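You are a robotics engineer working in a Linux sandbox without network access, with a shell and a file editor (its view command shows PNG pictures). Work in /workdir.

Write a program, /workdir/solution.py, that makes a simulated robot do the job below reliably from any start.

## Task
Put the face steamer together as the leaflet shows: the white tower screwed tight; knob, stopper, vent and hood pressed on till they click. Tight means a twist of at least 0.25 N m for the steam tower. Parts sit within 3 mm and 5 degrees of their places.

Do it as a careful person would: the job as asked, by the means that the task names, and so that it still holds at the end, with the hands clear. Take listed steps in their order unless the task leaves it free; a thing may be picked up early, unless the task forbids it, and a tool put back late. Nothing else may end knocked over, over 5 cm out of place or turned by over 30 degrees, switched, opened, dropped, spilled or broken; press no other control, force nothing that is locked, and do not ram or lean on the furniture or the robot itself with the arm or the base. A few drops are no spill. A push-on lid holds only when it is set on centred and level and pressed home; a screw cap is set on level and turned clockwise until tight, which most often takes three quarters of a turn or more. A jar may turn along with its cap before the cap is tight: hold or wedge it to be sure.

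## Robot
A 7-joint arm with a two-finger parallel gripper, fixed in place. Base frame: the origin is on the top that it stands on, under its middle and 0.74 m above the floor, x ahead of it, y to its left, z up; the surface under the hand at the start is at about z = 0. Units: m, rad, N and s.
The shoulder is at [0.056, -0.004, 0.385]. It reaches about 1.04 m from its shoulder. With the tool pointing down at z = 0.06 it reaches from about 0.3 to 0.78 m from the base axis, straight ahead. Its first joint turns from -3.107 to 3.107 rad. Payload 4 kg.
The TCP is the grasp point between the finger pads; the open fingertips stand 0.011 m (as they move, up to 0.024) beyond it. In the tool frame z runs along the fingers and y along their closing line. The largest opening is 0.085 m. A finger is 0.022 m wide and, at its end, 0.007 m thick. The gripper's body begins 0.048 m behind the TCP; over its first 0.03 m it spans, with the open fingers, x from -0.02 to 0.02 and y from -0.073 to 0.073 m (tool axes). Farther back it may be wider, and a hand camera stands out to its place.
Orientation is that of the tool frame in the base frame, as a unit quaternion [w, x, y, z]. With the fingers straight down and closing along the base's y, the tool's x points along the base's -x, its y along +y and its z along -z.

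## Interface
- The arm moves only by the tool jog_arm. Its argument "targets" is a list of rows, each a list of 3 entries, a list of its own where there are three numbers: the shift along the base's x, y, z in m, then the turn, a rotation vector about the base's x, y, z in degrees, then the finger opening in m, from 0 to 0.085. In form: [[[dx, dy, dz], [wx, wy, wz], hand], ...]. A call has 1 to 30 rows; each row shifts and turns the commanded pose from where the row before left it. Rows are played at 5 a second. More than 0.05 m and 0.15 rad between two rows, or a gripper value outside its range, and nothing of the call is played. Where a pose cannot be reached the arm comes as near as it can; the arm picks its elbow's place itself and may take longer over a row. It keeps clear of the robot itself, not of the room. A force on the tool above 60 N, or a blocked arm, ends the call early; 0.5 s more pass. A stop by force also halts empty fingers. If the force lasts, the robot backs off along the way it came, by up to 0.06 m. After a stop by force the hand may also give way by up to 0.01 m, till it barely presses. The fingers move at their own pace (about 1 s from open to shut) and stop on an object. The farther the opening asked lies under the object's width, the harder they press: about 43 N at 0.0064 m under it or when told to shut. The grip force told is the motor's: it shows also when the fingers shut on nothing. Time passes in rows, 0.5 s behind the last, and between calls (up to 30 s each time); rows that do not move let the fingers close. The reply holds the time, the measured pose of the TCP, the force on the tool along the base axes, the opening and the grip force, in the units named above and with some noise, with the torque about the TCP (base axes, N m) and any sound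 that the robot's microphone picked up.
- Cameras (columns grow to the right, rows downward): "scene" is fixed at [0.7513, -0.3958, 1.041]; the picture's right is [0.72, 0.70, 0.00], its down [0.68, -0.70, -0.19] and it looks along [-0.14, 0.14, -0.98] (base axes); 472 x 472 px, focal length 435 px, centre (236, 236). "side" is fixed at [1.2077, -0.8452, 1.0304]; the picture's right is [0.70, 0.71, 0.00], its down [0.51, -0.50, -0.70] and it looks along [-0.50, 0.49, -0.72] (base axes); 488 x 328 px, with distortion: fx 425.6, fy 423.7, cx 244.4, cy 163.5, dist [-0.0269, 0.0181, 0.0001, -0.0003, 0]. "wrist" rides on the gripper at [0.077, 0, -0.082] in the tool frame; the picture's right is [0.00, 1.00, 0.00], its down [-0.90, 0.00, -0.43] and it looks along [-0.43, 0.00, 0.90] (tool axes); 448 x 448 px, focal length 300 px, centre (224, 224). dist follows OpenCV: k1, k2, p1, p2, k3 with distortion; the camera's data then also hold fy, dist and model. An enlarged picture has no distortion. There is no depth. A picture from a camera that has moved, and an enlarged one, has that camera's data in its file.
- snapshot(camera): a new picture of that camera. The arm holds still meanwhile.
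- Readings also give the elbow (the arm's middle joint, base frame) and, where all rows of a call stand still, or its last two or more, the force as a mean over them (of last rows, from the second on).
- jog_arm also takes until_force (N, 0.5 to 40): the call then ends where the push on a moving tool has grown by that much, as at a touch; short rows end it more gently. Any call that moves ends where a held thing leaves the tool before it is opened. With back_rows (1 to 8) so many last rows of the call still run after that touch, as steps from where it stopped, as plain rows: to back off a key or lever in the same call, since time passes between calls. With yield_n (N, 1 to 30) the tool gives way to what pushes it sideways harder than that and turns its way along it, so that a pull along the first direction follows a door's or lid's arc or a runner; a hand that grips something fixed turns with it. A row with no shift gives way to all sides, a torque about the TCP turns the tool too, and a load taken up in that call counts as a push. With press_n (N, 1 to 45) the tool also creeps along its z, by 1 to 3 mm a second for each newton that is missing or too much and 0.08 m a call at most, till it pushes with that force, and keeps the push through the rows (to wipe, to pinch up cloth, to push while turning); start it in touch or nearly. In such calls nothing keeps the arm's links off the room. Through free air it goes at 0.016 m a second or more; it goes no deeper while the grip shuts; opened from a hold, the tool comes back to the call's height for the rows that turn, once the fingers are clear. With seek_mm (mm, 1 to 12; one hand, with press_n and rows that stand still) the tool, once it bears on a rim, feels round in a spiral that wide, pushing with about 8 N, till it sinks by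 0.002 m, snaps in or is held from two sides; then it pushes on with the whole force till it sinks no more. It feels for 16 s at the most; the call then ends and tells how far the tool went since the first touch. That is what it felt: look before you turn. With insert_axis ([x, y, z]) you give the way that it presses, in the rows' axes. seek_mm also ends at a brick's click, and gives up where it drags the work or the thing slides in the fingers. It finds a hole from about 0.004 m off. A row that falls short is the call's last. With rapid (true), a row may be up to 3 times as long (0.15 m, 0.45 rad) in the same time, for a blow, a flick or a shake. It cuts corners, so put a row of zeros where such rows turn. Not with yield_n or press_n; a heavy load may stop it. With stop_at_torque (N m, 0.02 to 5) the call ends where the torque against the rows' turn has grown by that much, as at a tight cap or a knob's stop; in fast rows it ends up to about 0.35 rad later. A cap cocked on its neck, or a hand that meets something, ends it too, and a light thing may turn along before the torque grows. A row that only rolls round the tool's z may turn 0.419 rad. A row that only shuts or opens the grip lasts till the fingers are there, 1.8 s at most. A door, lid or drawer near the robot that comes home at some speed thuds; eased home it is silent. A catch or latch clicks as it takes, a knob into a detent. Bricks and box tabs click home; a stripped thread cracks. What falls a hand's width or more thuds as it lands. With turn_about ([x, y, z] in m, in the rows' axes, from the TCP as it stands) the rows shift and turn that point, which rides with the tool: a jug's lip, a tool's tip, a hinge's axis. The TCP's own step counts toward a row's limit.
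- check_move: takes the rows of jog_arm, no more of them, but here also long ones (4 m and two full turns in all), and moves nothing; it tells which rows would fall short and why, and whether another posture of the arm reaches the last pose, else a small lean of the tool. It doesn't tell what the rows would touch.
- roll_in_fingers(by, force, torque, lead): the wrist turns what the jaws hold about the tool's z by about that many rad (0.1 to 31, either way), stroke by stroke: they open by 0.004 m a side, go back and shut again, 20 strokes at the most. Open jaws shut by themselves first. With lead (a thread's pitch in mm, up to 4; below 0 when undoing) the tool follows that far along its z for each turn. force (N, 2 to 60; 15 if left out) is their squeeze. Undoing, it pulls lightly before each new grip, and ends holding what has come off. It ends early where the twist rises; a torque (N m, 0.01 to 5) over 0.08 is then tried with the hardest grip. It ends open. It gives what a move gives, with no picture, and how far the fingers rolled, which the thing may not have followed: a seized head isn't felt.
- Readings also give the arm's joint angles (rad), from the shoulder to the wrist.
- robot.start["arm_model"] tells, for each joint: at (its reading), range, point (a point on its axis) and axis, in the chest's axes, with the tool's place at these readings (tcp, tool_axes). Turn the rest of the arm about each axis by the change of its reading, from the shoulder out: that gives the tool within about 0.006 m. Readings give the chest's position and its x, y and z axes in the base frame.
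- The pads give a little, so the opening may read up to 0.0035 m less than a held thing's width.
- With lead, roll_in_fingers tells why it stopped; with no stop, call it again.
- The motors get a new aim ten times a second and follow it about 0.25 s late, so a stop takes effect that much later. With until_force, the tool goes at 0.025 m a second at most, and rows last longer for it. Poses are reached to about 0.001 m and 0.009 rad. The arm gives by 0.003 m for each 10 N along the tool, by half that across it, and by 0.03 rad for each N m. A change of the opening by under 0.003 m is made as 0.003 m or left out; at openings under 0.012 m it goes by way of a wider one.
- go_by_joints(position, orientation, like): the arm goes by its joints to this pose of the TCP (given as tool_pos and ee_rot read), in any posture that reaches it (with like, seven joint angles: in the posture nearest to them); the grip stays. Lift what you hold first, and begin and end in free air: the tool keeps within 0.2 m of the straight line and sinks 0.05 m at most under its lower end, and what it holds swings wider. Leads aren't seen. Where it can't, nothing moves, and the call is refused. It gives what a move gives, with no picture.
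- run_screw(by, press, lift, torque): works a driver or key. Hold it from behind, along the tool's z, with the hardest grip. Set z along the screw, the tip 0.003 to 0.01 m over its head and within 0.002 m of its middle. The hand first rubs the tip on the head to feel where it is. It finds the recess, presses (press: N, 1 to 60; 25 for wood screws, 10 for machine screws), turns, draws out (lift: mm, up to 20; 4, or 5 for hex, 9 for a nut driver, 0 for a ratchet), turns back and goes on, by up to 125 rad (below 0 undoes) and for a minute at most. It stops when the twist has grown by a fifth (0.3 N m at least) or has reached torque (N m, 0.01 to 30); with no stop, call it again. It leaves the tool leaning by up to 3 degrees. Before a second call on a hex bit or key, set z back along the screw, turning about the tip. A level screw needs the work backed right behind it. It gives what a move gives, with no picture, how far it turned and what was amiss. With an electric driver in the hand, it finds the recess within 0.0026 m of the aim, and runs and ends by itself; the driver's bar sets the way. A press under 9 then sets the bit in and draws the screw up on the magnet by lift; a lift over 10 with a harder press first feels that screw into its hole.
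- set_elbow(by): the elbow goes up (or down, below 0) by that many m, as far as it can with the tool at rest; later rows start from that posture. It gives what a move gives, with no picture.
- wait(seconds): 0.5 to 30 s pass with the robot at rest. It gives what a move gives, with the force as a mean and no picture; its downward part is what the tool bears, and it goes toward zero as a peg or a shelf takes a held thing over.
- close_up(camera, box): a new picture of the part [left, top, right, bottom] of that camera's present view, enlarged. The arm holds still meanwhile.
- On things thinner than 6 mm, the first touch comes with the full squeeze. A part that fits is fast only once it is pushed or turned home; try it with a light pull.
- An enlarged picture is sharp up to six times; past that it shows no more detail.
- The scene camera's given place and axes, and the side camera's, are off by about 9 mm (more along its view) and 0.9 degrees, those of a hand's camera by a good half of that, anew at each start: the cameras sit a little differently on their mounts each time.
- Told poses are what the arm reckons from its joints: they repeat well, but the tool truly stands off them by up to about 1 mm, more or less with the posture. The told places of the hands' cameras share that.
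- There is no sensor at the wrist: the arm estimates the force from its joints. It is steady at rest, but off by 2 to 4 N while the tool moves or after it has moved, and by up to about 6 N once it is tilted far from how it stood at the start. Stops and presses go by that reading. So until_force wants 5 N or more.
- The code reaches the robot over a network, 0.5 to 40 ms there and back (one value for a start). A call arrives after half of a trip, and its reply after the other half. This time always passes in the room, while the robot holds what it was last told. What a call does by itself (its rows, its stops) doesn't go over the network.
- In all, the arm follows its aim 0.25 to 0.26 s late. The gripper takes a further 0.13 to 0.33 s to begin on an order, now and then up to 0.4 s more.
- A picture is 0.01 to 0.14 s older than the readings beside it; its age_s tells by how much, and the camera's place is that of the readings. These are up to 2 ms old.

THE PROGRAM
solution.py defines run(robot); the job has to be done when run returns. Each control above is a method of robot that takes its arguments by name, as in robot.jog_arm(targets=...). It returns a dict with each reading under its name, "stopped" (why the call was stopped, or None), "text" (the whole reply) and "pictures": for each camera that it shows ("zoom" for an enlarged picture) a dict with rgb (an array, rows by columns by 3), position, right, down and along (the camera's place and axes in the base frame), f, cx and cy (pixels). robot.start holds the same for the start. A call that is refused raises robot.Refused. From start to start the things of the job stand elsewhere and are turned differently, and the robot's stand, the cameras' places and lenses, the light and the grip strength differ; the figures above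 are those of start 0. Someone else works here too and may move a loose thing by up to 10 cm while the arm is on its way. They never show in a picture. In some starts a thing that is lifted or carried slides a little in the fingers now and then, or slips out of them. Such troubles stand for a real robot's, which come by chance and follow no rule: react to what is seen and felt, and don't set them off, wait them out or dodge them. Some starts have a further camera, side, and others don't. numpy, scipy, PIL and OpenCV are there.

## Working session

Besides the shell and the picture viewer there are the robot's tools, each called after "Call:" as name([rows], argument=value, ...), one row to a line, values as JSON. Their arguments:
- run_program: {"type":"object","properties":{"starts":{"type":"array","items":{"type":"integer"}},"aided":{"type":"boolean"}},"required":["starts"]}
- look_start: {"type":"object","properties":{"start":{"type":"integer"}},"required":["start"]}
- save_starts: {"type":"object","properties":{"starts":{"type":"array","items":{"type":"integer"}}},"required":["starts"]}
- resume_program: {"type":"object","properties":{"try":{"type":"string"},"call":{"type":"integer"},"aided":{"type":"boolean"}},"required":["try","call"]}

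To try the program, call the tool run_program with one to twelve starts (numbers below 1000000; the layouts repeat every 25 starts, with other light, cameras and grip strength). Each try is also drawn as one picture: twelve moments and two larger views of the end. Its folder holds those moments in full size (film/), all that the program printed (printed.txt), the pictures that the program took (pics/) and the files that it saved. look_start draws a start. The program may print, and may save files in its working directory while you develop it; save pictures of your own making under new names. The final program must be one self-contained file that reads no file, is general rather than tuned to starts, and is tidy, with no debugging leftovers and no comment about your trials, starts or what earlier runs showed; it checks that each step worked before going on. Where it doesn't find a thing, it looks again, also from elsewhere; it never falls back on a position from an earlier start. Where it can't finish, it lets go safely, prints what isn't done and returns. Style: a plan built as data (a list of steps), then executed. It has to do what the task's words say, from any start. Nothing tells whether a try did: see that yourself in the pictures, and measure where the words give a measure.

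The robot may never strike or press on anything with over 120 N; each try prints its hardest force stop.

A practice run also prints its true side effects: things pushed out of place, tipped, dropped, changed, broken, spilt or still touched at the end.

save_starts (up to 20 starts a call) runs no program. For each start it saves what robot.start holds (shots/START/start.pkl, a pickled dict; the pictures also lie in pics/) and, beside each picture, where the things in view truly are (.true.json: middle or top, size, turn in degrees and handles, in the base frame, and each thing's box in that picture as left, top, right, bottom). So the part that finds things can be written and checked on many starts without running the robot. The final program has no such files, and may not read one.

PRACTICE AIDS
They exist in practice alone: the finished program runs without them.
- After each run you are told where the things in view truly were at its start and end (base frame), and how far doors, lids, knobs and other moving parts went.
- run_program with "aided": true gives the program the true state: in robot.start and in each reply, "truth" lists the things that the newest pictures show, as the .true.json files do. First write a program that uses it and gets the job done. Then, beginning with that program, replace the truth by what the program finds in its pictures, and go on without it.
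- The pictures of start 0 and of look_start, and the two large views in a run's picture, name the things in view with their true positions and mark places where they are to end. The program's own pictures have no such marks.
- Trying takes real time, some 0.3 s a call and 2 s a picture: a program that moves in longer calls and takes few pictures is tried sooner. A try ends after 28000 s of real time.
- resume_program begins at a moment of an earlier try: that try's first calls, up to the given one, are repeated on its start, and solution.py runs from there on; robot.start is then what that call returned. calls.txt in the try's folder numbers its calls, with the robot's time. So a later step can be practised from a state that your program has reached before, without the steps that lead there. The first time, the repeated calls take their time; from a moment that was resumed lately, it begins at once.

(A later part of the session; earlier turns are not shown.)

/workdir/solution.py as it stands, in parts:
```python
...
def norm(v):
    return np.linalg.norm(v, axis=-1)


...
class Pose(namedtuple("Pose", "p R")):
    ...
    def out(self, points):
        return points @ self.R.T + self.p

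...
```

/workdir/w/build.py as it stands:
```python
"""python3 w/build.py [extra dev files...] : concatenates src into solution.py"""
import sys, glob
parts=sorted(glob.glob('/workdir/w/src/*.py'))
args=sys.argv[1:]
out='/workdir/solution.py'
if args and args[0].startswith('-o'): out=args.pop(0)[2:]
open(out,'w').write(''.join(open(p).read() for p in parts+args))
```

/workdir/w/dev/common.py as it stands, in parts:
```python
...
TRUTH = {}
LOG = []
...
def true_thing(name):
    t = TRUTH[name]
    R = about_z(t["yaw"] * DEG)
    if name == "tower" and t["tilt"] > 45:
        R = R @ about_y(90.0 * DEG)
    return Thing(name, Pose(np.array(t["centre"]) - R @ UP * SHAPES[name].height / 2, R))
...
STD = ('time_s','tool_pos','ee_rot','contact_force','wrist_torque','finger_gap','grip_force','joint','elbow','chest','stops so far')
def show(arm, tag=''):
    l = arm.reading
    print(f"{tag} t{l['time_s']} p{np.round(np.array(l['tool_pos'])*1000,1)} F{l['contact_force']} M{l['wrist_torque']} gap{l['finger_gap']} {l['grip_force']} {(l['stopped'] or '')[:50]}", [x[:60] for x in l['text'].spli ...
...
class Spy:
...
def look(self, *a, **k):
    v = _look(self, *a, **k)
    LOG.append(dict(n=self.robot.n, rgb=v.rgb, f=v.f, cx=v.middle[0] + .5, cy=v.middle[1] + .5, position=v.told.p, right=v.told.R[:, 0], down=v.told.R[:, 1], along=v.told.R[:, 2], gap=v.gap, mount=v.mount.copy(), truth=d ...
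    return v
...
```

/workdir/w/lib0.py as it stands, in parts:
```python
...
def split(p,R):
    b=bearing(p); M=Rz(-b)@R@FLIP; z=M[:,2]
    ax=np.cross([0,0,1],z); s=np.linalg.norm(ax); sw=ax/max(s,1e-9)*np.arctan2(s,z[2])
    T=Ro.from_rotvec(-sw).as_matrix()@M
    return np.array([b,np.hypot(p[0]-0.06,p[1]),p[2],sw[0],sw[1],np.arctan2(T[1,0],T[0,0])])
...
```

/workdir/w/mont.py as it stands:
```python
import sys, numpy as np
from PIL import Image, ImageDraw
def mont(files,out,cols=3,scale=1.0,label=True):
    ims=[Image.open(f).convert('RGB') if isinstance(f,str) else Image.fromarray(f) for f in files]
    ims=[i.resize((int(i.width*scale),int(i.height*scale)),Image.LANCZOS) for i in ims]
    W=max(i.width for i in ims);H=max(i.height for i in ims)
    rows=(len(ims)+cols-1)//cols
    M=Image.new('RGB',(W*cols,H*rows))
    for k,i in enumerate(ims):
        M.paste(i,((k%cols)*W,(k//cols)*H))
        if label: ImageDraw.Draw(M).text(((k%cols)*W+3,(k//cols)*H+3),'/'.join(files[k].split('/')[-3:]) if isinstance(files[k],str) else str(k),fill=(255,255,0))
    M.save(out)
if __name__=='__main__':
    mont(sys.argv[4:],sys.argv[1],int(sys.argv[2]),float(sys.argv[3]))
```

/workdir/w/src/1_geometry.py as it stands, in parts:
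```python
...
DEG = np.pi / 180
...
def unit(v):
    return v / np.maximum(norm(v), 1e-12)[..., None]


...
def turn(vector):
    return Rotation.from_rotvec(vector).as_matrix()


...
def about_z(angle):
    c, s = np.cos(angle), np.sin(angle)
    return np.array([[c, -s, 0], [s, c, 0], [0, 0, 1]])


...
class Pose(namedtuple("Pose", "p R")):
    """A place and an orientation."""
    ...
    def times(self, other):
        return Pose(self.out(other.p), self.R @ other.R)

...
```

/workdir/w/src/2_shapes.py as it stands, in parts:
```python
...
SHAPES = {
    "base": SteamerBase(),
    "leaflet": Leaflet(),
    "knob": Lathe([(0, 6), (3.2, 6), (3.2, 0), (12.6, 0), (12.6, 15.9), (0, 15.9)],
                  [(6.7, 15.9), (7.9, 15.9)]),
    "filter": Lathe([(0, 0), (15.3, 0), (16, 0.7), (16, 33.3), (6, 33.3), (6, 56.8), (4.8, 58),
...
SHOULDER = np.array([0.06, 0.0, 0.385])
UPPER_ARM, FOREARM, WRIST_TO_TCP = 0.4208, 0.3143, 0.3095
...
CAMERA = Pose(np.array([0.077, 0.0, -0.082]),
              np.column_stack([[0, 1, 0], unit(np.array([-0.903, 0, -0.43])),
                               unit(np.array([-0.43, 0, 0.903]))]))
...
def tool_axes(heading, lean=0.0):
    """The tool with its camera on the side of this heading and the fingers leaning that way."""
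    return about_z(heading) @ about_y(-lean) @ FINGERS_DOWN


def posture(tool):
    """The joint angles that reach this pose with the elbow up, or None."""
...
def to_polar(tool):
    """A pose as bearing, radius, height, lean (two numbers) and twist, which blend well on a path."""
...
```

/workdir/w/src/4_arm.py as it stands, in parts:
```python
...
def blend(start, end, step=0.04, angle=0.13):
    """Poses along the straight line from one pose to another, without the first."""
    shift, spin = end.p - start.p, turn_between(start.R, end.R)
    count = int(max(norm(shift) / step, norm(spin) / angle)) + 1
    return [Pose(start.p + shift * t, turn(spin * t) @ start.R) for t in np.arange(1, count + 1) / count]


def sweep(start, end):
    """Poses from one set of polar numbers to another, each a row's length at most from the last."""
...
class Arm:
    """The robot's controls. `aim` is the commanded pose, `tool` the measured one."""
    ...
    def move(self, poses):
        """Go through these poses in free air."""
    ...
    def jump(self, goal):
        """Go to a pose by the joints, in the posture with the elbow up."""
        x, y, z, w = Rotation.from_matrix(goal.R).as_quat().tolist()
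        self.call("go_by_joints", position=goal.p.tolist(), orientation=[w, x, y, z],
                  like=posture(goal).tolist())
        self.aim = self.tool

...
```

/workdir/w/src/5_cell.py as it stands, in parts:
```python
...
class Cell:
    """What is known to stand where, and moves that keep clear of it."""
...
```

```bash
cd /workdir; cat > w/dev/exp2.py <<'E'

def run(robot):
    robot = Spy(robot); arm = Arm(robot); cell = Cell(arm)
    try:
        for n in SHAPES:
            if n in TRUTH: cell.things[n] = true_thing(n)
        arm.move(blend(arm.aim, Pose(np.array([0.48, 0.05, 0.27]), arm.aim.R)))
        arm.move(sweep(to_polar(arm.aim), to_polar(Pose(np.array([0.5, 0.3, 0.22]), tool_axes(0.6)))))
        lamp = np.array([0.5, 0.1, 0.85])
        for b, r, z, tgt in ((75, 0.55, 0.30, lamp), (60, 0.66, 0.25, lamp), (85, 0.6, 0.5, lamp)):
            wrist = SHOULDER * [1, 1, 0] + about_z(b * DEG) @ [r, 0, z]
            best = None
            for el in np.arange(0, 70, 5):
                for az in np.arange(-180, 180, 5):
                    for roll in np.arange(0, 360, 30):
                        R = tool_axes(az * DEG, (90 + el) * DEG) @ about_z(roll * DEG)
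                        tool = Pose(wrist + R[:, 2] * WRIST_TO_TCP, R); cam = tool.times(CAMERA)
                        c = unit(tgt - cam.p) @ cam.R[:, 2]
                        if c > 0.9 and (best is None or c > best[0]) and posture(tool) is not None and abs(posture(tool)[5]) < 1.85: best = (c, tool)
            if best is None: print('none', b); continue
            print(best[0], best[1].p, posture(best[1]))
            if b == 75:
                arm.move(sweep(to_polar(arm.aim), to_polar(Pose(SHOULDER * [1, 1, 0] + about_z(b * DEG) @ [0.6, 0, 0.25], tool_axes(b * DEG, 0.5)))))
            try: arm.jump(best[1])
            except robot.Refused as e: print(e); continue
            show(arm); arm.look()
    finally:
        pickle.dump(LOG, open('log.pkl', 'wb'))
E
python3 w/build.py w/dev/common.py w/dev/exp2.py
```

```text
(no output)
```

Call:
run_program(starts=[8], aided=true)

```text
start 8: the program crashed; ended at 5 s after 3 calls; force stops 0; side effects: none; picture: runs/009_start8/film.png
truly, at the start (base frame, m): steamer base middle [0.532, 0.111, 0.036], turned -135.0 degrees; scale filter middle [0.756, 0.123, 0.029], turned 51.0 degrees; teal boiler seal middle [0.594, 0.431, 0.004], turned 135.0 degrees; aroma cup middle [0.589, 0.309, 0.015], turned 42.0 degrees; lemon scent wick middle [0.675, 0.121, 0.018], turned -15.0 degrees; blue water tank middle [0.345, -0.03, 0.046], turned -35.0 degrees; timer knob middle [0.297, 0.067, 0.008], turned 9.0 degrees; steam tower middle [0.667, 0.229, 0.027], turned -103.0 degrees; purple steam vent middle [0.582, -0.001, 0.018], turned -63.0 degrees; steam hood middle [0.401, 0.267, 0.033], turned 41.0 degrees; tank stopper middle [0.322, -0.176, 0.01], turned 154.0 degrees; steamer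 leaflet middle [0.576, -0.251, 0.133], turned -131.0 degrees
truly, at the end (base frame, m): steamer base middle [0.532, 0.111, 0.036], turned -135.0 degrees; scale filter middle [0.756, 0.123, 0.029], turned 51.0 degrees; teal boiler seal middle [0.594, 0.431, 0.004], turned 135.0 degrees; aroma cup middle [0.589, 0.309, 0.015], turned 42.0 degrees; lemon scent wick middle [0.675, 0.121, 0.018], turned -15.0 degrees; blue water tank middle [0.345, -0.03, 0.046], turned -35.0 degrees; timer knob middle [0.297, 0.067, 0.008], turned 9.0 degrees; steam tower middle [0.667, 0.229, 0.027], turned -103.0 degrees; purple steam vent middle [0.582, -0.001, 0.018], turned -63.0 degrees; steam hood middle [0.401, 0.267, 0.033], turned 41.0 degrees; tank stopper middle [0.322, -0.176, 0.01], turned 154.0 degrees; steamer leaflet middle [0.576, -0.251, 0.133], turned -131.0 degrees
Traceback (most recent call last):
  File "solution.py", line 839, in run
    arm.move(sweep(to_polar(arm.aim), to_polar(Pose(np.array([0.5, 0.3, 0.22]), tool_axes(0.6)))))
    ~~~~~~~~^^^^^^^^^^^^^^^^^^^^^^^^^^^^^^^^^^^^^^^^^^^^^^^^^^^^^^^^^^^^^^^^^^^^^^^^^^^^^^^^^^^^^^
  File "solution.py", line 639, in move
    raise Setback(f"the arm did not get where it should ({stopped or 'it fell short'})")
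<run_path>.Setback: the arm did not get where it should (it fell short)
```

```bash
cd /workdir; cut -c1-400 runs/009_start8/trace.txt; python3 - <<'E'
import pickle,numpy as np,sys
sys.path.insert(0,'.')
from solution import *
for s in range(20):
    d=pickle.load(open(f'shots/{s}/start.pkl','rb'))
    w,x,y,z=d['ee_rot']; t=Pose(np.array(d['tool_pos']),Rotation.from_quat([x,y,z,w]).as_matrix())
    print(s,np.round(d['joint angles'],2),np.round(to_polar(t),2), d['elbow'])
print(d['arm_model'])
E
```

```text
1 jog_arm 3 [-61.5  95.4 -31.4] 0.085  | t1.1 p[479.4  50.1 270. ] F[0.6, -0.5, -2.2] M[0.16, 0.08, -0.02] g0.0851 0.0 q[ 0.68  0.5   0.8   1.82 -0.42  1.   -2.84] []
2 jog_arm 22 [ 20. 250. -50.] 0.085  | t3.6 p[499.8 119.9 253.7] F[0.8, -1.4, -0.1] M[0.23, 0.15, -0.05] g0.0851 0.2 q[ 0.95  1.47  2.08  1.74 -1.36  2.05 -3.06] ['out of reach, approached as far as the arm can: row 7 (row 7: joint 6, 7 at its end (1 is at the shoulder); sh']
3 jog_arm 2 [0. 0. 0.] 0.085  | t4.5 p[499.9 119.4 253.9] F[0.8, -1.4, 0.0] M[0.24, 0.15, -0.06] g0.0851 0.0 q[ 0.95  1.46  2.08  1.74 -1.36  2.05 -3.06] ['mean force: [0.8, -1.42, -0.06]']
0 [-0.85  0.52  0.07  1.42 -0.04  1.2  -2.22] [-0.89  0.5   0.32  0.   -0.   -2.25] [0.1961, -0.1621, 0.749]
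1 [-0.78  0.28  0.07  1.85 -0.02  1.01 -2.28] [-0.83  0.39  0.31  0.    0.   -2.31] [0.14, -0.0872, 0.789]
2 [ 1.31  0.58  0.37  1.43 -0.21  1.18  2.22] [ 1.09  0.51  0.31 -0.    0.    2.05] [0.125, 0.2219, 0.737]
3 [-0.34  0.41  0.36  1.86 -0.18  0.9  -2.36] [-0.6   0.41  0.26  0.    0.   -2.54] [0.2198, -0.0619, 0.769]
4 [ 0.59  0.34  0.86  1.76 -0.28  1.17 -2.8 ] [-0.04  0.4   0.35  0.   -0.   -3.1 ] [0.185, 0.075, 0.78]
5 [-0.79  0.64 -1.39  1.67  0.64  1.38  2.45] [ 0.05  0.4   0.36 -0.   -0.    3.09] [0.225, -0.181, 0.7268]
6 [-0.48  0.51 -0.99  1.78  0.47  1.12  2.47] [0.21 0.4  0.31 0.   0.   2.94] [0.234, -0.099, 0.7549]
7 [-0.51  0.7  -1.21  1.48  0.65  1.41  2.42] [ 0.15  0.46  0.36 -0.   -0.    2.99] [0.2869, -0.138, 0.7109]
8 [ 0.39  0.59  0.79  1.56 -0.44  1.18 -2.66] [-0.09  0.48  0.3   0.    0.   -3.05] [0.282, 0.083, 0.733]
9 [ 0.18  0.49 -0.51  1.58  0.25  1.14  2.4 ] [ 0.52  0.46  0.32  0.   -0.    2.62] [0.252, 0.0279, 0.7579]
10 [-0.35  0.67 -0.96  1.63  0.59  1.15  2.39] [ 0.23  0.46  0.28 -0.   -0.    2.91] [0.299, -0.0959, 0.7181]
11 [-0.14  0.66  0.58  1.39 -0.37  1.2  -2.38] [-0.47  0.53  0.29  0.    0.   -2.67] [0.318, -0.0431, 0.714]
12 [ 1.08  0.4  -0.18  1.83  0.09  0.92  1.84] [ 1.22  0.41  0.27  0.   -0.    1.92] [0.1411, 0.1419, 0.7731]
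13 [-1.09  0.35  0.06  1.66 -0.02  1.13 -1.99] [-1.13  0.43  0.34  0.    0.   -2.01] [0.1229, -0.132, 0.7789]
14 [-1.05  0.61  0.06  1.49 -0.04  1.03 -2.02] [-1.09  0.51  0.26  0.    0.   -2.06] [0.1759, -0.2128, 0.729]
15 [-0.36  0.4   0.35  1.85 -0.17  0.92 -2.35] [-0.62  0.41  0.27  0.    0.   -2.53] [0.214, -0.0638, 0.771]
16 [-0.89  0.95 -1.82  1.8   0.91  1.63  2.13] [-0.01  0.37  0.35  0.    0.   -3.13] [0.262, -0.2718, 0.6351]
17 [ 0.78  0.37 -0.15  1.85  0.06  0.93  2.18] [0.89 0.4  0.28 0.   0.   2.25] [0.1699, 0.1009, 0.778]
18 [-1.86  0.41  0.05  1.67 -0.02  1.07 -1.23] [-1.89  0.44  0.31  0.   -0.   -1.25] [0.0079, -0.1582, 0.7709]
19 [-0.75  0.3   0.07  1.66 -0.02  1.18 -2.32] [-0.79  0.42  0.36  0.    0.   -2.35] [0.148, -0.0891, 0.786]
{'at': [-0.74648, 0.30159, 0.06859, 1.66382, -0.02199, 1.1767, -2.32024], 'range': [[-3.05433, 3.05433], [-2.19911, 2.19911], [-3.05433, 3.05433], [0.03491, 2.53073], [-3.05433, 3.05433], [-2.04204, 2.04204], [-3.05433, 3.05433]], 'point': [[0.06, 0.0, -0.1283], [0.0563, -0.0039, 0.0], [0.0979, -0.0511, 0.2009], [0.1484, -0.0891, 0.4017], [0.2842, -0.2255, 0.3216], [0.3511, -0.297, 0.2809], [0.3512, -0.2969, 0.1135]], 'axis': [[0.0, 0.0, 1.0], [0.6791, 0.734, 0.0], [-0.218, 0.2017, -0.9549], [0.7256, 0.6878, -0.0204], [-0.6296, 0.6755, 0.3837], [0.7315, 0.6818, 0.0], [-0.0002, 0.0002, 1.0]], 'slides': [False, False, False, False, False, False, False], 'tcp': [0.3513, -0.2969, -0.0286], 'tool_axes': [[-1.0, -0.0008, -0.0002], [-0.0008, 1.0, -0.0002], [0.0002, -0.0002, -1.0]]}
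```

```bash
cd /workdir; python3 - <<'E'
s=open('w/dev/exp2.py').read()
s=s.replace("arm.move(sweep(to_polar(arm.aim), to_polar(Pose(np.array([0.5, 0.3, 0.22]), tool_axes(0.6)))))","a = to_polar(arm.aim); a[5] = -abs(a[5]) if a[5] < 0 else a[5] - 2 * np.pi\n        arm.move(sweep(a, to_polar(Pose(np.array([0.5, 0.3, 0.22]), tool_axes(0.6)))))")
open('w/dev/exp2.py','w').write(s)
E
python3 w/build.py w/dev/common.py w/dev/exp2.py
```

```text
(no output)
```

Call:
run_program(starts=[8], aided=true)

```text
start 8: the program ran to its end; ended at 9 s after 3 calls; force stops 0; side effects: none; picture: runs/010_start8/film.png
truly, at the start (base frame, m): steamer base middle [0.532, 0.111, 0.036], turned -135.0 degrees; scale filter middle [0.756, 0.123, 0.029], turned 51.0 degrees; teal boiler seal middle [0.594, 0.431, 0.004], turned 135.0 degrees; aroma cup middle [0.589, 0.309, 0.015], turned 42.0 degrees; lemon scent wick middle [0.675, 0.121, 0.018], turned -15.0 degrees; blue water tank middle [0.345, -0.03, 0.046], turned -35.0 degrees; timer knob middle [0.297, 0.067, 0.008], turned 9.0 degrees; steam tower middle [0.667, 0.229, 0.027], turned -103.0 degrees; purple steam vent middle [0.582, -0.001, 0.018], turned -63.0 degrees; steam hood middle [0.401, 0.267, 0.033], turned 41.0 degrees; tank stopper middle [0.322, -0.176, 0.01], turned 154.0 degrees; steamer leaflet middle [0.576, -0.251, 0.133], turned -131.0 degrees
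truly, at the end (base frame, m): steamer base middle [0.532, 0.111, 0.036], turned -135.0 degrees; scale filter middle [0.756, 0.123, 0.029], turned 51.0 degrees; teal boiler seal middle [0.594, 0.431, 0.004], turned 135.0 degrees; aroma cup middle [0.589, 0.309, 0.015], turned 42.0 degrees; lemon scent wick middle [0.675, 0.121, 0.018], turned -15.0 degrees; blue water tank middle [0.345, -0.03, 0.046], turned -35.0 degrees; timer knob middle [0.297, 0.067, 0.008], turned 9.0 degrees; steam tower middle [0.667, 0.229, 0.027], turned -103.0 degrees; purple steam vent middle [0.582, -0.001, 0.018], turned -63.0 degrees; steam hood middle [0.401, 0.267, 0.033], turned 41.0 degrees
none 75
none 60
none 85
```

```bash
cd /workdir; R=$(ls -d runs/* | tail -1); ls $R/pics; python3 w/mont.py w/a.png 3 1.3 $R/pics/*wrist.png
```

```text
000_scene.json
000_scene.png
000_side.json
000_side.png
000_wrist.json
000_wrist.png
```

View /workdir/w/a.png

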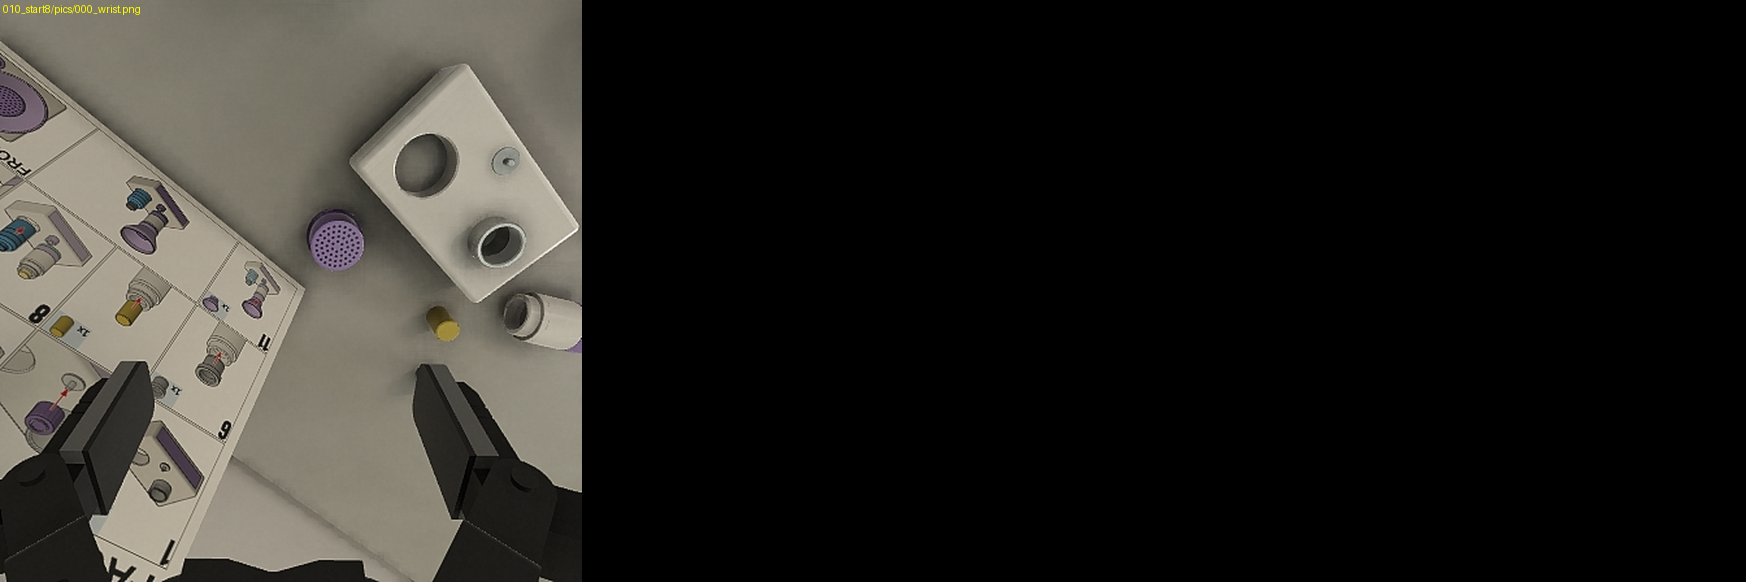

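```bash
cd /workdir; cat > w/t.py <<'E'
import sys; sys.path.insert(0,'.')
from solution import *
rng=np.random.default_rng(0)
lamp=np.array([0.48,0.1,0.8]); out=[]
for i in range(60000):
    b=rng.uniform(20,100)*DEG; r=rng.uniform(0.25,0.72); z=rng.uniform(0.15,0.55)
    wrist=SHOULDER*[1,1,0]+about_z(b)@[r,0,z]
    R=tool_axes(rng.uniform(-np.pi,np.pi),rng.uniform(80,160)*DEG)@about_z(rng.uniform(0,6.28))
    tool=Pose(wrist+R[:,2]*WRIST_TO_TCP,R); cam=tool.times(CAMERA)
    c=unit(lamp-cam.p)@cam.R[:,2]
    if c>0.85 and tool.p[2]<0.58 and norm(lamp-cam.p)>0.4:
        q=posture(tool)
        if q is not None: out.append((c,tool,q,norm(lamp-cam.p)))
out.sort(key=lambda o:-o[0])
for c,t,q,d in out[:25]: print(round(c,2),round(d,2),t.p.round(3).tolist(),Rotation.from_matrix(t.R).as_rotvec().round(3).tolist(),q.round(2))
E
python3 w/t.py
```

```text
0.98 0.65 [0.274, 0.198, 0.312] [0.138, 1.07, -0.653] [ 1.64  1.39  0.    2.04  0.9   1.92 -0.02]
0.95 0.58 [0.281, 0.209, 0.385] [0.153, 1.261, -0.775] [1.64 1.04 0.   2.09 0.94 1.91 0.33]
0.93 0.65 [0.137, 0.066, 0.382] [-0.218, 1.038, -2.292] [1.72 1.42 0.   2.22 0.29 1.84 1.25]
0.93 0.55 [0.32, 0.233, 0.411] [0.457, 1.23, -0.267] [ 1.57  0.92  0.    2.08  1.1   1.9  -0.07]
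0.91 0.59 [0.276, 0.207, 0.384] [0.274, 1.39, -0.782] [1.63 0.94 0.   2.03 0.88 1.88 0.41]
0.91 0.61 [0.307, 0.186, 0.328] [0.637, 0.951, -0.021] [ 1.53  1.27  0.    2.05  0.95  1.9  -0.74]
0.91 0.54 [0.289, 0.263, 0.452] [0.58, 1.413, -0.223] [1.66 0.68 0.   1.94 1.03 1.9  0.19]
0.9 0.56 [0.358, 0.135, 0.365] [-0.14, 1.137, -1.029] [1.37 1.29 0.   2.33 1.12 1.88 0.21]
0.9 0.41 [0.401, 0.213, 0.528] [0.509, 1.144, 0.349] [ 1.38  0.57  0.    2.4  -1.53 -1.9   2.7 ]
0.89 0.45 [0.327, 0.174, 0.499] [0.514, 1.35, -0.013] [ 1.64  0.47  0.    2.36  1.19  1.82 -0.07]
0.89 0.63 [0.209, 0.103, 0.348] [0.454, 1.175, -0.83] [ 1.71  1.17  0.    2.18  0.56  1.75 -0.01]
0.89 0.72 [0.286, 0.274, 0.242] [0.11, 1.336, -0.751] [1.65 1.36 0.   1.74 0.98 1.86 0.4 ]
0.89 0.57 [0.217, 0.075, 0.416] [0.46, 0.999, -0.853] [ 1.6   1.13  0.    2.31  0.56  1.83 -0.14]
0.89 0.53 [0.328, 0.279, 0.456] [0.666, 1.344, -0.007] [1.59 0.69 0.   1.96 1.17 1.86 0.  ]
0.88 0.64 [0.288, 0.096, 0.309] [0.124, 1.295, -0.913] [1.61 1.31 0.   2.29 0.84 1.6  0.08]
0.88 0.7 [0.254, 0.324, 0.309] [0.518, 1.447, -0.319] [1.72 1.07 0.   1.68 0.93 1.86 0.17]
0.88 0.59 [0.3, 0.15, 0.341] [0.712, 0.789, 0.355] [ 1.54  1.35  0.    2.19  0.92  1.86 -1.29]
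0.88 0.45 [0.373, 0.305, 0.549] [0.621, 1.319, 0.306] [1.53 0.47 0.   2.01 1.48 1.8  0.03]
0.88 0.52 [0.311, 0.213, 0.448] [0.536, 1.429, -0.395] [1.58 0.66 0.   2.05 1.02 1.86 0.25]
0.88 0.6 [0.363, 0.264, 0.355] [0.35, 1.368, -0.727] [1.42 1.05 0.   1.78 1.11 1.92 0.47]
0.88 0.63 [0.212, 0.024, 0.359] [0.354, 0.919, -1.747] [1.22 1.46 0.   2.19 0.47 1.85 0.27]
0.87 0.57 [0.289, 0.145, 0.369] [0.726, 0.868, 0.113] [ 1.56  1.19  0.    2.21  0.87  1.85 -0.98]
0.87 0.57 [0.243, 0.171, 0.406] [0.138, 1.558, -1.055] [1.68 0.8  0.   2.08 0.75 1.87 0.75]
0.87 0.45 [0.326, 0.094, 0.495] [0.097, 1.439, -0.869] [1.52 0.53 0.   2.45 1.06 1.84 0.6 ]
0.87 0.5 [0.324, 0.273, 0.481] [0.787, 1.257, 0.539] [ 1.67  0.57  0.    2.19  1.3   1.79 -0.52]
```

```bash
cd /workdir; cat > w/dev/exp2.py <<'E'

def run(robot):
    robot = Spy(robot); arm = Arm(robot); cell = Cell(arm)
    try:
        arm.move(blend(arm.aim, Pose(np.array([0.48, 0.05, 0.27]), arm.aim.R)))
        a = to_polar(arm.aim); a[5] = -abs(a[5]) if a[5] < 0 else a[5] - 2 * np.pi
        arm.move(sweep(a, to_polar(Pose(np.array([0.25, 0.4, 0.3]), tool_axes(1.1)))))
        for p, w in (([0.289, 0.263, 0.452], [0.58, 1.413, -0.223]), ([0.281, 0.209, 0.385], [0.153, 1.261, -0.775]), ([0.274, 0.198, 0.312], [0.138, 1.07, -0.653]), ([0.358, 0.135, 0.365], [-0.14, 1.137, -1.029]), ([0.209, 0.103, 0.348], [0.454, 1.175, -0.83])):
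            try: arm.jump(Pose(np.array(p), turn(w)))
            except Exception as e: print(e); continue
            show(arm); arm.look()
    finally:
        pickle.dump(LOG, open('log.pkl', 'wb'))
E
python3 w/build.py w/dev/common.py w/dev/exp2.py
```

```text
(no output)
```

Call:
run_program(starts=[8])

```text
start 8: the program ran to its end; ended at 13 s after 9 calls; force stops 0; side effects: none; picture: runs/011_start8/film.png
truly, at the start (base frame, m): steamer base middle [0.532, 0.111, 0.036], turned -135.0 degrees; scale filter middle [0.756, 0.123, 0.029], turned 51.0 degrees; teal boiler seal middle [0.594, 0.431, 0.004], turned 135.0 degrees; aroma cup middle [0.589, 0.309, 0.015], turned 42.0 degrees; lemon scent wick middle [0.675, 0.121, 0.018], turned -15.0 degrees; blue water tank middle [0.345, -0.03, 0.046], turned -35.0 degrees; timer knob middle [0.297, 0.067, 0.008], turned 9.0 degrees; steam tower middle [0.667, 0.229, 0.027], turned -103.0 degrees; purple steam vent middle [0.582, -0.001, 0.018], turned -63.0 degrees; steam hood middle [0.401, 0.267, 0.033], turned 41.0 degrees; tank stopper middle [0.322, -0.176, 0.01], turned 154.0 degrees; steamer leaflet middle [0.576, -0.251, 0.133], turned -131.0 degrees
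truly, at the end (base frame, m): steamer base middle [0.532, 0.111, 0.036], turned -135.0 degrees; scale filter middle [0.756, 0.123, 0.029], turned 51.0 degrees; teal boiler seal middle [0.594, 0.431, 0.004], turned 135.0 degrees; aroma cup middle [0.589, 0.309, 0.015], turned 42.0 degrees; lemon scent wick middle [0.675, 0.121, 0.018], turned -15.0 degrees; blue water tank middle [0.345, -0.03, 0.046], turned -35.0 degrees; timer knob middle [0.297, 0.067, 0.008], turned 9.0 degrees; steam tower middle [0.667, 0.229, 0.027], turned -103.0 degrees; purple steam vent middle [0.582, -0.001, 0.018], turned -63.0 degrees; steam hood middle [0.401, 0.267, 0.033], turned 41.0 degrees; tank stopper middle [0.322, -0.176, 0.01], turned 154.0 degrees
 t12.6 p[288.8 263.1 452. ] F[2.5, -2.3, -3.0] M[-0.37, -0.46, -0.13] gap0.0851 0.1  
it found no way there; nothing moved
it found no way there; nothing moved
it found no way there; nothing moved
it found no way there; nothing moved
```

```bash
cd /workdir; R=$(ls -d runs/* | tail -1); ls $R/pics; python3 w/mont.py w/a.png 3 1.3 $(ls $R/pics/*wrist.png | tail -n +2)
```

```text
000_scene.json
000_scene.png
000_side.json
000_side.png
000_wrist.json
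000_wrist.png
006_wrist.json
006_wrist.png
```

View /workdir/w/a.png

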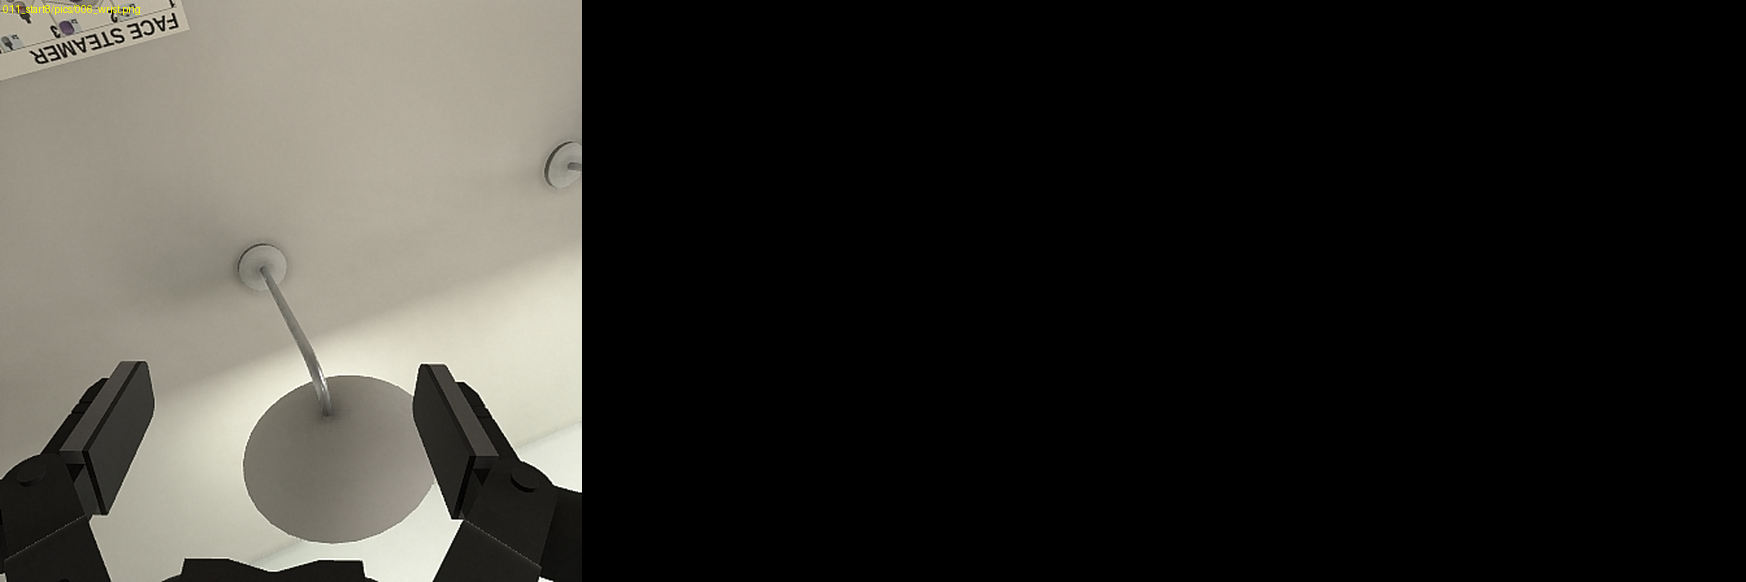

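```bash
cd /workdir; cat > w/t.py <<'E'
import json,numpy as np
c=json.load(open('runs/011_start8/pics/006_wrist.json'))
a=np.radians(-131); R=np.array([[np.cos(a),-np.sin(a),0],[np.sin(a),np.cos(a),0],[0,0,1]]); o=np.array([0.576,-0.251,0])
e=(np.array(c['position'])-o)@R
def ray(u,v): return (((u/1.3-c['cx'])/c['f'])*np.array(c['right'])+((v/1.3-c['cy'])/c['f'])*np.array(c['down'])+c['along'])@R
print(e)
r=ray(189,28); print('leaflet corner', e+r*(0.265-e[2])/r[2], e+r*(-0.21-e[0])/r[0])
for wy in (0.11,0.13,0.16):
    r=ray(263,270); p=e+r*(wy-e[1])/r[1]; r=ray(568,166); print('plate',p.round(3),(e+r*(wy-e[1])/r[1]).round(3))
    for uv in ((285,310),(305,347),(318,380),(326,410)):
        r=ray(*uv); print('  ',(e+r*(p[0]-e[0])/r[0]).round(3))
# side camera view of bracket
s=json.load(open('shots/8/pics/000_side.json')); es=(np.array(s['position'])-o)@R
def rs(u,v): return (((u-s['cx'])/s['fx' if 'fx' in s else 'f'])*np.array(s['right'])+((v-s['cy'])/s['f'])*np.array(s['down'])+s['along'])@R
for uv in ((119,2),(190,2),(175,0)):
    r=rs(*uv); print(uv,(es+r*(0.12-es[1])/r[1]).round(3),(es+r*(-0.2-es[0])/r[0]).round(3))
for uv in ((243,468),(345,375),(335,543),(440,455)):
    r=ray(*uv); r/=np.linalg.norm(r); C=np.array([-0.2,-0.31,0.88]); t=(C-e)@r; print(uv,(e+r*t).round(3))
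E
python3 w/t.py
```

```text
[-0.20303365 -0.63388894  0.3739    ]
leaflet corner [-0.21425709  0.08759662  0.265     ] [-0.21       -0.18606515  0.30630612]
plate [-0.21   0.11   0.691] [-0.905  0.11   0.675]
   [-0.21  -0.434  0.488]
   [-0.21  -0.518  0.457]
   [-0.21  -0.535  0.459]
   [-0.21  -0.533  0.475]
plate [-0.21   0.13   0.699] [-0.924  0.13   0.683]
   [-0.21  -0.428  0.491]
   [-0.21  -0.515  0.459]
   [-0.21  -0.533  0.461]
   [-0.21  -0.53   0.478]
plate [-0.211  0.16   0.712] [-0.952  0.16   0.695]
   [-0.211 -0.42   0.495]
   [-0.211 -0.511  0.462]
   [-0.211 -0.529  0.464]
   [-0.211 -0.526  0.482]
(119, 2) [-0.266  0.12   0.679] [-0.2    0.19   0.658]
(190, 2) [0.158 0.12  0.596] [-0.2   -0.161  0.7  ]
(175, 0) [0.055 0.12  0.624] [-0.2   -0.094  0.699]
(243, 468) [-0.099 -0.253  0.805]
(345, 375) [-0.273 -0.207  0.749]
(335, 543) [-0.188 -0.336  0.895]
(440, 455) [-0.352 -0.313  0.833]
```

```bash
cd /workdir; cat > w/dev/exp3.py <<'E'

def run(robot):
    g = 0.0176
    def j(dz, n=1, g=0.0176, **k):
        r = robot.jog_arm(targets=[[[0, 0, dz / 1000], [0, 0, 0], g]] * n, **k)
        print(dz, n, g, k, r['time_s'], np.array(r['tool_pos']) * 1000, r['contact_force'], r['finger_gap'], [x for x in r['text'].split('\n') if not x.startswith(STD + ('hardest', 'mean'))])
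    print(robot.start['text'])
    j(0, 2); j(0, 2); j(0, 10, press_n=40, insert_axis=[0, 0, -1]); j(0, 2); j(2); j(2); j(2); j(2); j(2)
    j(0, 10, press_n=30, insert_axis=[0, 0, -1]); j(0, 4, press_n=3, insert_axis=[0, 0, -1]); j(0, 1, 0.0376); j(0, 2, 0.0376); j(10, 3, 0.0376)
    j(20, 2, 0.0376)
    for by in (0.1, 0.1, -0.03, 0.1):
        r = robot.set_elbow(by=by); print(r['text'].replace('\n', ' | '))
    r = robot.check_move(targets=[[[0.1, 0, 0], [0, 0, 90], 0.04]]); print(r)
E
python3 w/build.py w/dev/common.py w/dev/exp3.py
```

```text
(no output)
```

Call:
resume_program(try="008_start8", call=33, aided=true)

```text
start 8: the program ran to its end; ended at 68 s after 20 calls; force stops 2, the hardest at 60 N; side effects: none; picture: runs/012_start8/film.png
truly, at the start (base frame, m): steamer base middle [0.532, 0.111, 0.036], turned -135.0 degrees; scale filter middle [0.756, 0.123, 0.029], turned 51.0 degrees; teal boiler seal middle [0.594, 0.431, 0.004], turned 135.0 degrees; aroma cup middle [0.589, 0.309, 0.015], turned 42.0 degrees; lemon scent wick middle [0.675, 0.121, 0.018], turned -15.0 degrees; blue water tank middle [0.345, -0.03, 0.046], turned -35.0 degrees; timer knob middle [0.297, 0.067, 0.008], turned 9.0 degrees; steam tower middle [0.667, 0.229, 0.027], turned -103.0 degrees; purple steam vent middle [0.582, -0.001, 0.018], turned -63.0 degrees; steam hood middle [0.401, 0.267, 0.033], turned 41.0 degrees; tank stopper middle [0.322, -0.176, 0.01], turned 154.0 degrees; steamer leaflet middle [0.576, -0.251, 0.133], turned -131.0 degrees
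truly, at the end (base frame, m): steamer base middle [0.532, 0.111, 0.036], turned -135.0 degrees; scale filter middle [0.756, 0.123, 0.029], turned 51.0 degrees; teal boiler seal middle [0.594, 0.431, 0.004], turned 135.0 degrees; aroma cup middle [0.589, 0.309, 0.015], turned 42.0 degrees; lemon scent wick middle [0.675, 0.121, 0.018], turned -15.0 degrees; blue water tank middle [0.345, -0.03, 0.046], turned -35.0 degrees; timer knob middle [0.501, 0.132, 0.063], turned 15.0 degrees; steam tower middle [0.667, 0.229, 0.027], turned -103.0 degrees; purple steam vent middle [0.582, -0.001, 0.018], turned -63.0 degrees; steam hood middle [0.401, 0.267, 0.033], turned 41.0 degrees; tank stopper middle [0.322, -0.176, 0.01], turned 154.0 degrees; steamer leaflet middle [0.576, -0.251, 0.133], turned -131.0 degrees
 1.0, 0.0], [0.0, 0.0, 1.0]] | hardest press of base, trunk or arm so far: 52 N | stops so far: 3, the hardest at 60 N
time_s: 67.6 | tool_pos: [0.5049, 0.1337, 0.1447] | ee_rot: [0.003, 0.991, 0.132, -0.025] | contact_force: [1.1, -0.9, -0.4] | wrist_torque: [0.13, 0.17, 0.04] | finger_gap: 0.0381 | grip_force: 0.2 | joint angles: [0.141, 0.752, -0.229, 1.717, 0.225, 0.749, -0.218] | elbow: [0.3439, 0.0351, 0.693] | out of reach, approached as far as the arm can: row 1 | chest position: [-0.0, -0.0, 0.3847] | chest axes: [[1.0, 0.0, 0.0], [0.0, 1.0, 0.0], [0.0, 0.0, 1.0]] | hardest press of base, trunk or arm so far: 52 N | stops so far: 3, the hardest at 60 N
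{'stopped': None, 'text': 'every row is in reach', 'every row is in reach': '', 'truth': [{'name': 'steamer base', 'centre': [0.532, 0.111, 0.036], 'size': [0.184, 0.112, 0.072], 'yaw': -135.0, 'tilt': 0, 'foot_top_z': [0.0, 0.072]}, {'name': 'scale filter', 'centre': [0.756, 0.123, 0.029], 'size': [0.032, 0.032, 0.058], 'yaw': 51.0, 'tilt': 0, 'foot_top_z': [0.0, 0.058]}, {'name': 'teal boiler seal', 'centre': [0.594, 0.431, 0.004], 'size': [0.054, 0.054, 0.008], 'yaw': 135.0, 'tilt': 0, 'foot_top_z': [0.0, 0.008]}, {'name': 'aroma cup', 'centre': [0.589, 0.309, 0.015], 'size': [0.04, 0.04, 0.03], 'yaw': 42.0, 'tilt': 0, 'foot_top_z': [0.0, 0.03]}, {'name': 'lemon scent wick', 'centre': [0.675, 0.121, 0.018], 'size': [0.025, 0.025, 0.036], 'yaw': -15.0, 'tilt': 0, 'foot_top_z': [0.0, 0.036]}, {'name': 'blue water tank', 'centre': [0.345, -0.03, 0.046], 'size': [0.05, 0.05, 0.092], 'yaw': -35.0, 'tilt': 0, 'foot_top_z': [0.0, 0.092]}, {'name': 'timer knob', 'centre': [0.501, 0.132, 0.063], 'size': [0.026, 0.026, 0.016], 'yaw': 15.0, 'tilt': 0, 'foot_top_z': [0.055, 0.071]}, {'name': 'steam tower', 'centre': [0.667, 0.229, 0.027], 'size': [0.054, 0.054, 0.074], 'yaw': -103.0, 'tilt': 91, 'foot_top_z': [-0.001, 0.054]}, {'name': 'purple steam vent', 'centre': [0.582, -0.001, 0.018], 'size': [0.058, 0.058, 0.035], 'yaw': -63.0, 'tilt': 0, 'foot_top_z': [0.0, 0.035]}, {'name': 'steam hood', 'centre': [0.401, 0.267, 0.033], 'size': [0.106, 0.106, 0.066], 'yaw': 41.0, 'tilt': 0, 'foot_top_z': [0.0, 0.066]}, {'name': 'tank stopper', 'centre': [0.322, -0.176, 0.01], 'size': [0.03, 0.03, 0.02], 'yaw': 154.0, 'tilt': 0, 'foot_top_z': [0.0, 0.02]}, {'name': 'steamer leaflet', 'centre': [0.576, -0.251, 0.133], 'size': [0.42, 0.193, 0.265], 'yaw': -131.0, 'tilt': 0, 'foot_top_z': [0.0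, 0.265]}], 'pictures': {}}
```

```bash
cd /workdir; cut -c1-420 runs/012_start8/printed.txt | tail -n +11 | head -24 | sed 's/| chest.*//'
```

```text
joints allow a turn about the tool's z of: [4.014, -4.014]
chest position: [-0.0002, -0.0, 0.3847]
chest axes: [[1.0, 0.0, 0.0005], [0.0, 1.0, 0.0001], [-0.0005, -0.0001, 1.0]]
hardest press of base, trunk or arm so far: 52 N
stops so far: 1
0 2 0.0176 {} 47.5 [503.5 132.7  83.6] [-6.5, -2.7, 29.6] 0.0255 []
0 2 0.0176 {} 48.5 [503.5 132.7  83.5] [-6.4, -2.8, 29.4] 0.0255 []
0 10 0.0176 {'press_n': 40, 'insert_axis': [0, 0, -1]} 50.2 [504.9 133.2  76.9] [1.8, -0.6, -1.7] 0.0255 ['stopped in row 7: the force on the tool passed its limit at 60 N (the readings are from after the stop); the commanded pose is now the measured one']
0 2 0.0176 {} 51.1 [504.9 133.2  76.5] [1.2, -0.7, -0.6] 0.0255 []
2 1 0.0176 {} 51.9 [505.2 133.1  78.5] [1.2, -0.6, -1.8] 0.0255 []
2 1 0.0176 {} 52.6 [505.2 133.1  80.3] [0.7, -0.3, -1.6] 0.0255 []
2 1 0.0176 {} 53.3 [504.2 133.5  82.8] [0.5, 0.0, -1.6] 0.0255 []
2 1 0.0176 {} 54.0 [504.3 133.5  83.6] [0.9, -0.1, -1.6] 0.0255 []
2 1 0.0176 {} 54.7 [504.3 133.6  85.8] [0.3, -0.2, -1.5] 0.0255 []
0 10 0.0176 {'press_n': 30, 'insert_axis': [0, 0, -1]} 55.9 [505.1 133.6  76.9] [0.8, -0.1, -1.0] 0.0255 ['stopped in row 4: the force on the tool passed its limit at 60 N (the readings are from after the stop); the commanded pose is now the measured one']
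0 4 0.0176 {'press_n': 3, 'insert_axis': [0, 0, -1]} 57.2 [505.2 133.6  76.4] [-0.1, -2.1, 1.9] 0.0255 []
0 1 0.0376 {} 59.1 [505.  133.3  76. ] [0.0, -1.2, -1.3] 0.0381 []
0 2 0.0376 {} 60.1 [505.1 133.3  76.3] [0.0, -1.2, -1.3] 0.0381 []
10 3 0.0376 {} 61.2 [505.2 133.4 104.8] [0.6, -0.1, -1.1] 0.0381 []
20 2 0.0376 {} 62.1 [505.  133.8 144.9] [0.5, -0.9, -1.7] 0.0381 []
time_s: 63.5 | tool_pos: [0.5049, 0.1337, 0.1448] | ee_rot: [0.003, 0.991, 0.132, -0.025] | contact_force: [0.2, -1.5, -1.7] | wrist_torque: [0.18, 0.09, 0.1] | finger_gap: 0.0381 | grip_force: 0.1 | joint angles: [0.14, 0.752, -0.23, 1.719, 0.227, 0.749, -0.22] | elbow: [0.3441, 0.034, 0.693] | out of reach, approached as far as the arm can: row 1 
time_s: 64.3 | tool_pos: [0.5048, 0.1337, 0.1447] | ee_rot: [0.003, 0.991, 0.132, -0.025] | contact_force: [0.2, -1.5, -1.8] | wrist_torque: [0.18, 0.1, 0.08] | finger_gap: 0.0381 | grip_force: 0.0 | joint angles: [0.14, 0.752, -0.232, 1.719, 0.227, 0.749, -0.22] | elbow: [0.3441, 0.034, 0.693] | out of reach, approached as far as the arm can: row 1 
time_s: 66.0 | tool_pos: [0.5049, 0.1338, 0.1446] | ee_rot: [0.003, 0.991, 0.132, -0.025] | contact_force: [0.9, -0.8, -1.2] | wrist_torque: [0.18, 0.1, -0.02] | finger_gap: 0.0381 | grip_force: 0.0 | joint angles: [-0.093, 0.84, -0.62, 1.709, 0.606, 0.848, -0.538] | elbow: [0.3689, -0.0349, 0.6679] 
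time_s: 67.6 | tool_pos: [0.5049, 0.1337, 0.1447] | ee_rot: [0.003, 0.991, 0.132, -0.025] | contact_force: [1.1, -0.9, -0.4] | wrist_torque: [0.13, 0.17, 0.04] | finger_gap: 0.0381 | grip_force: 0.2 | joint angles: [0.141, 0.752, -0.229, 1.717, 0.225, 0.749, -0.218] | elbow: [0.3439, 0.0351, 0.693] | out of reach, approached as far as the arm can: row 1 
```

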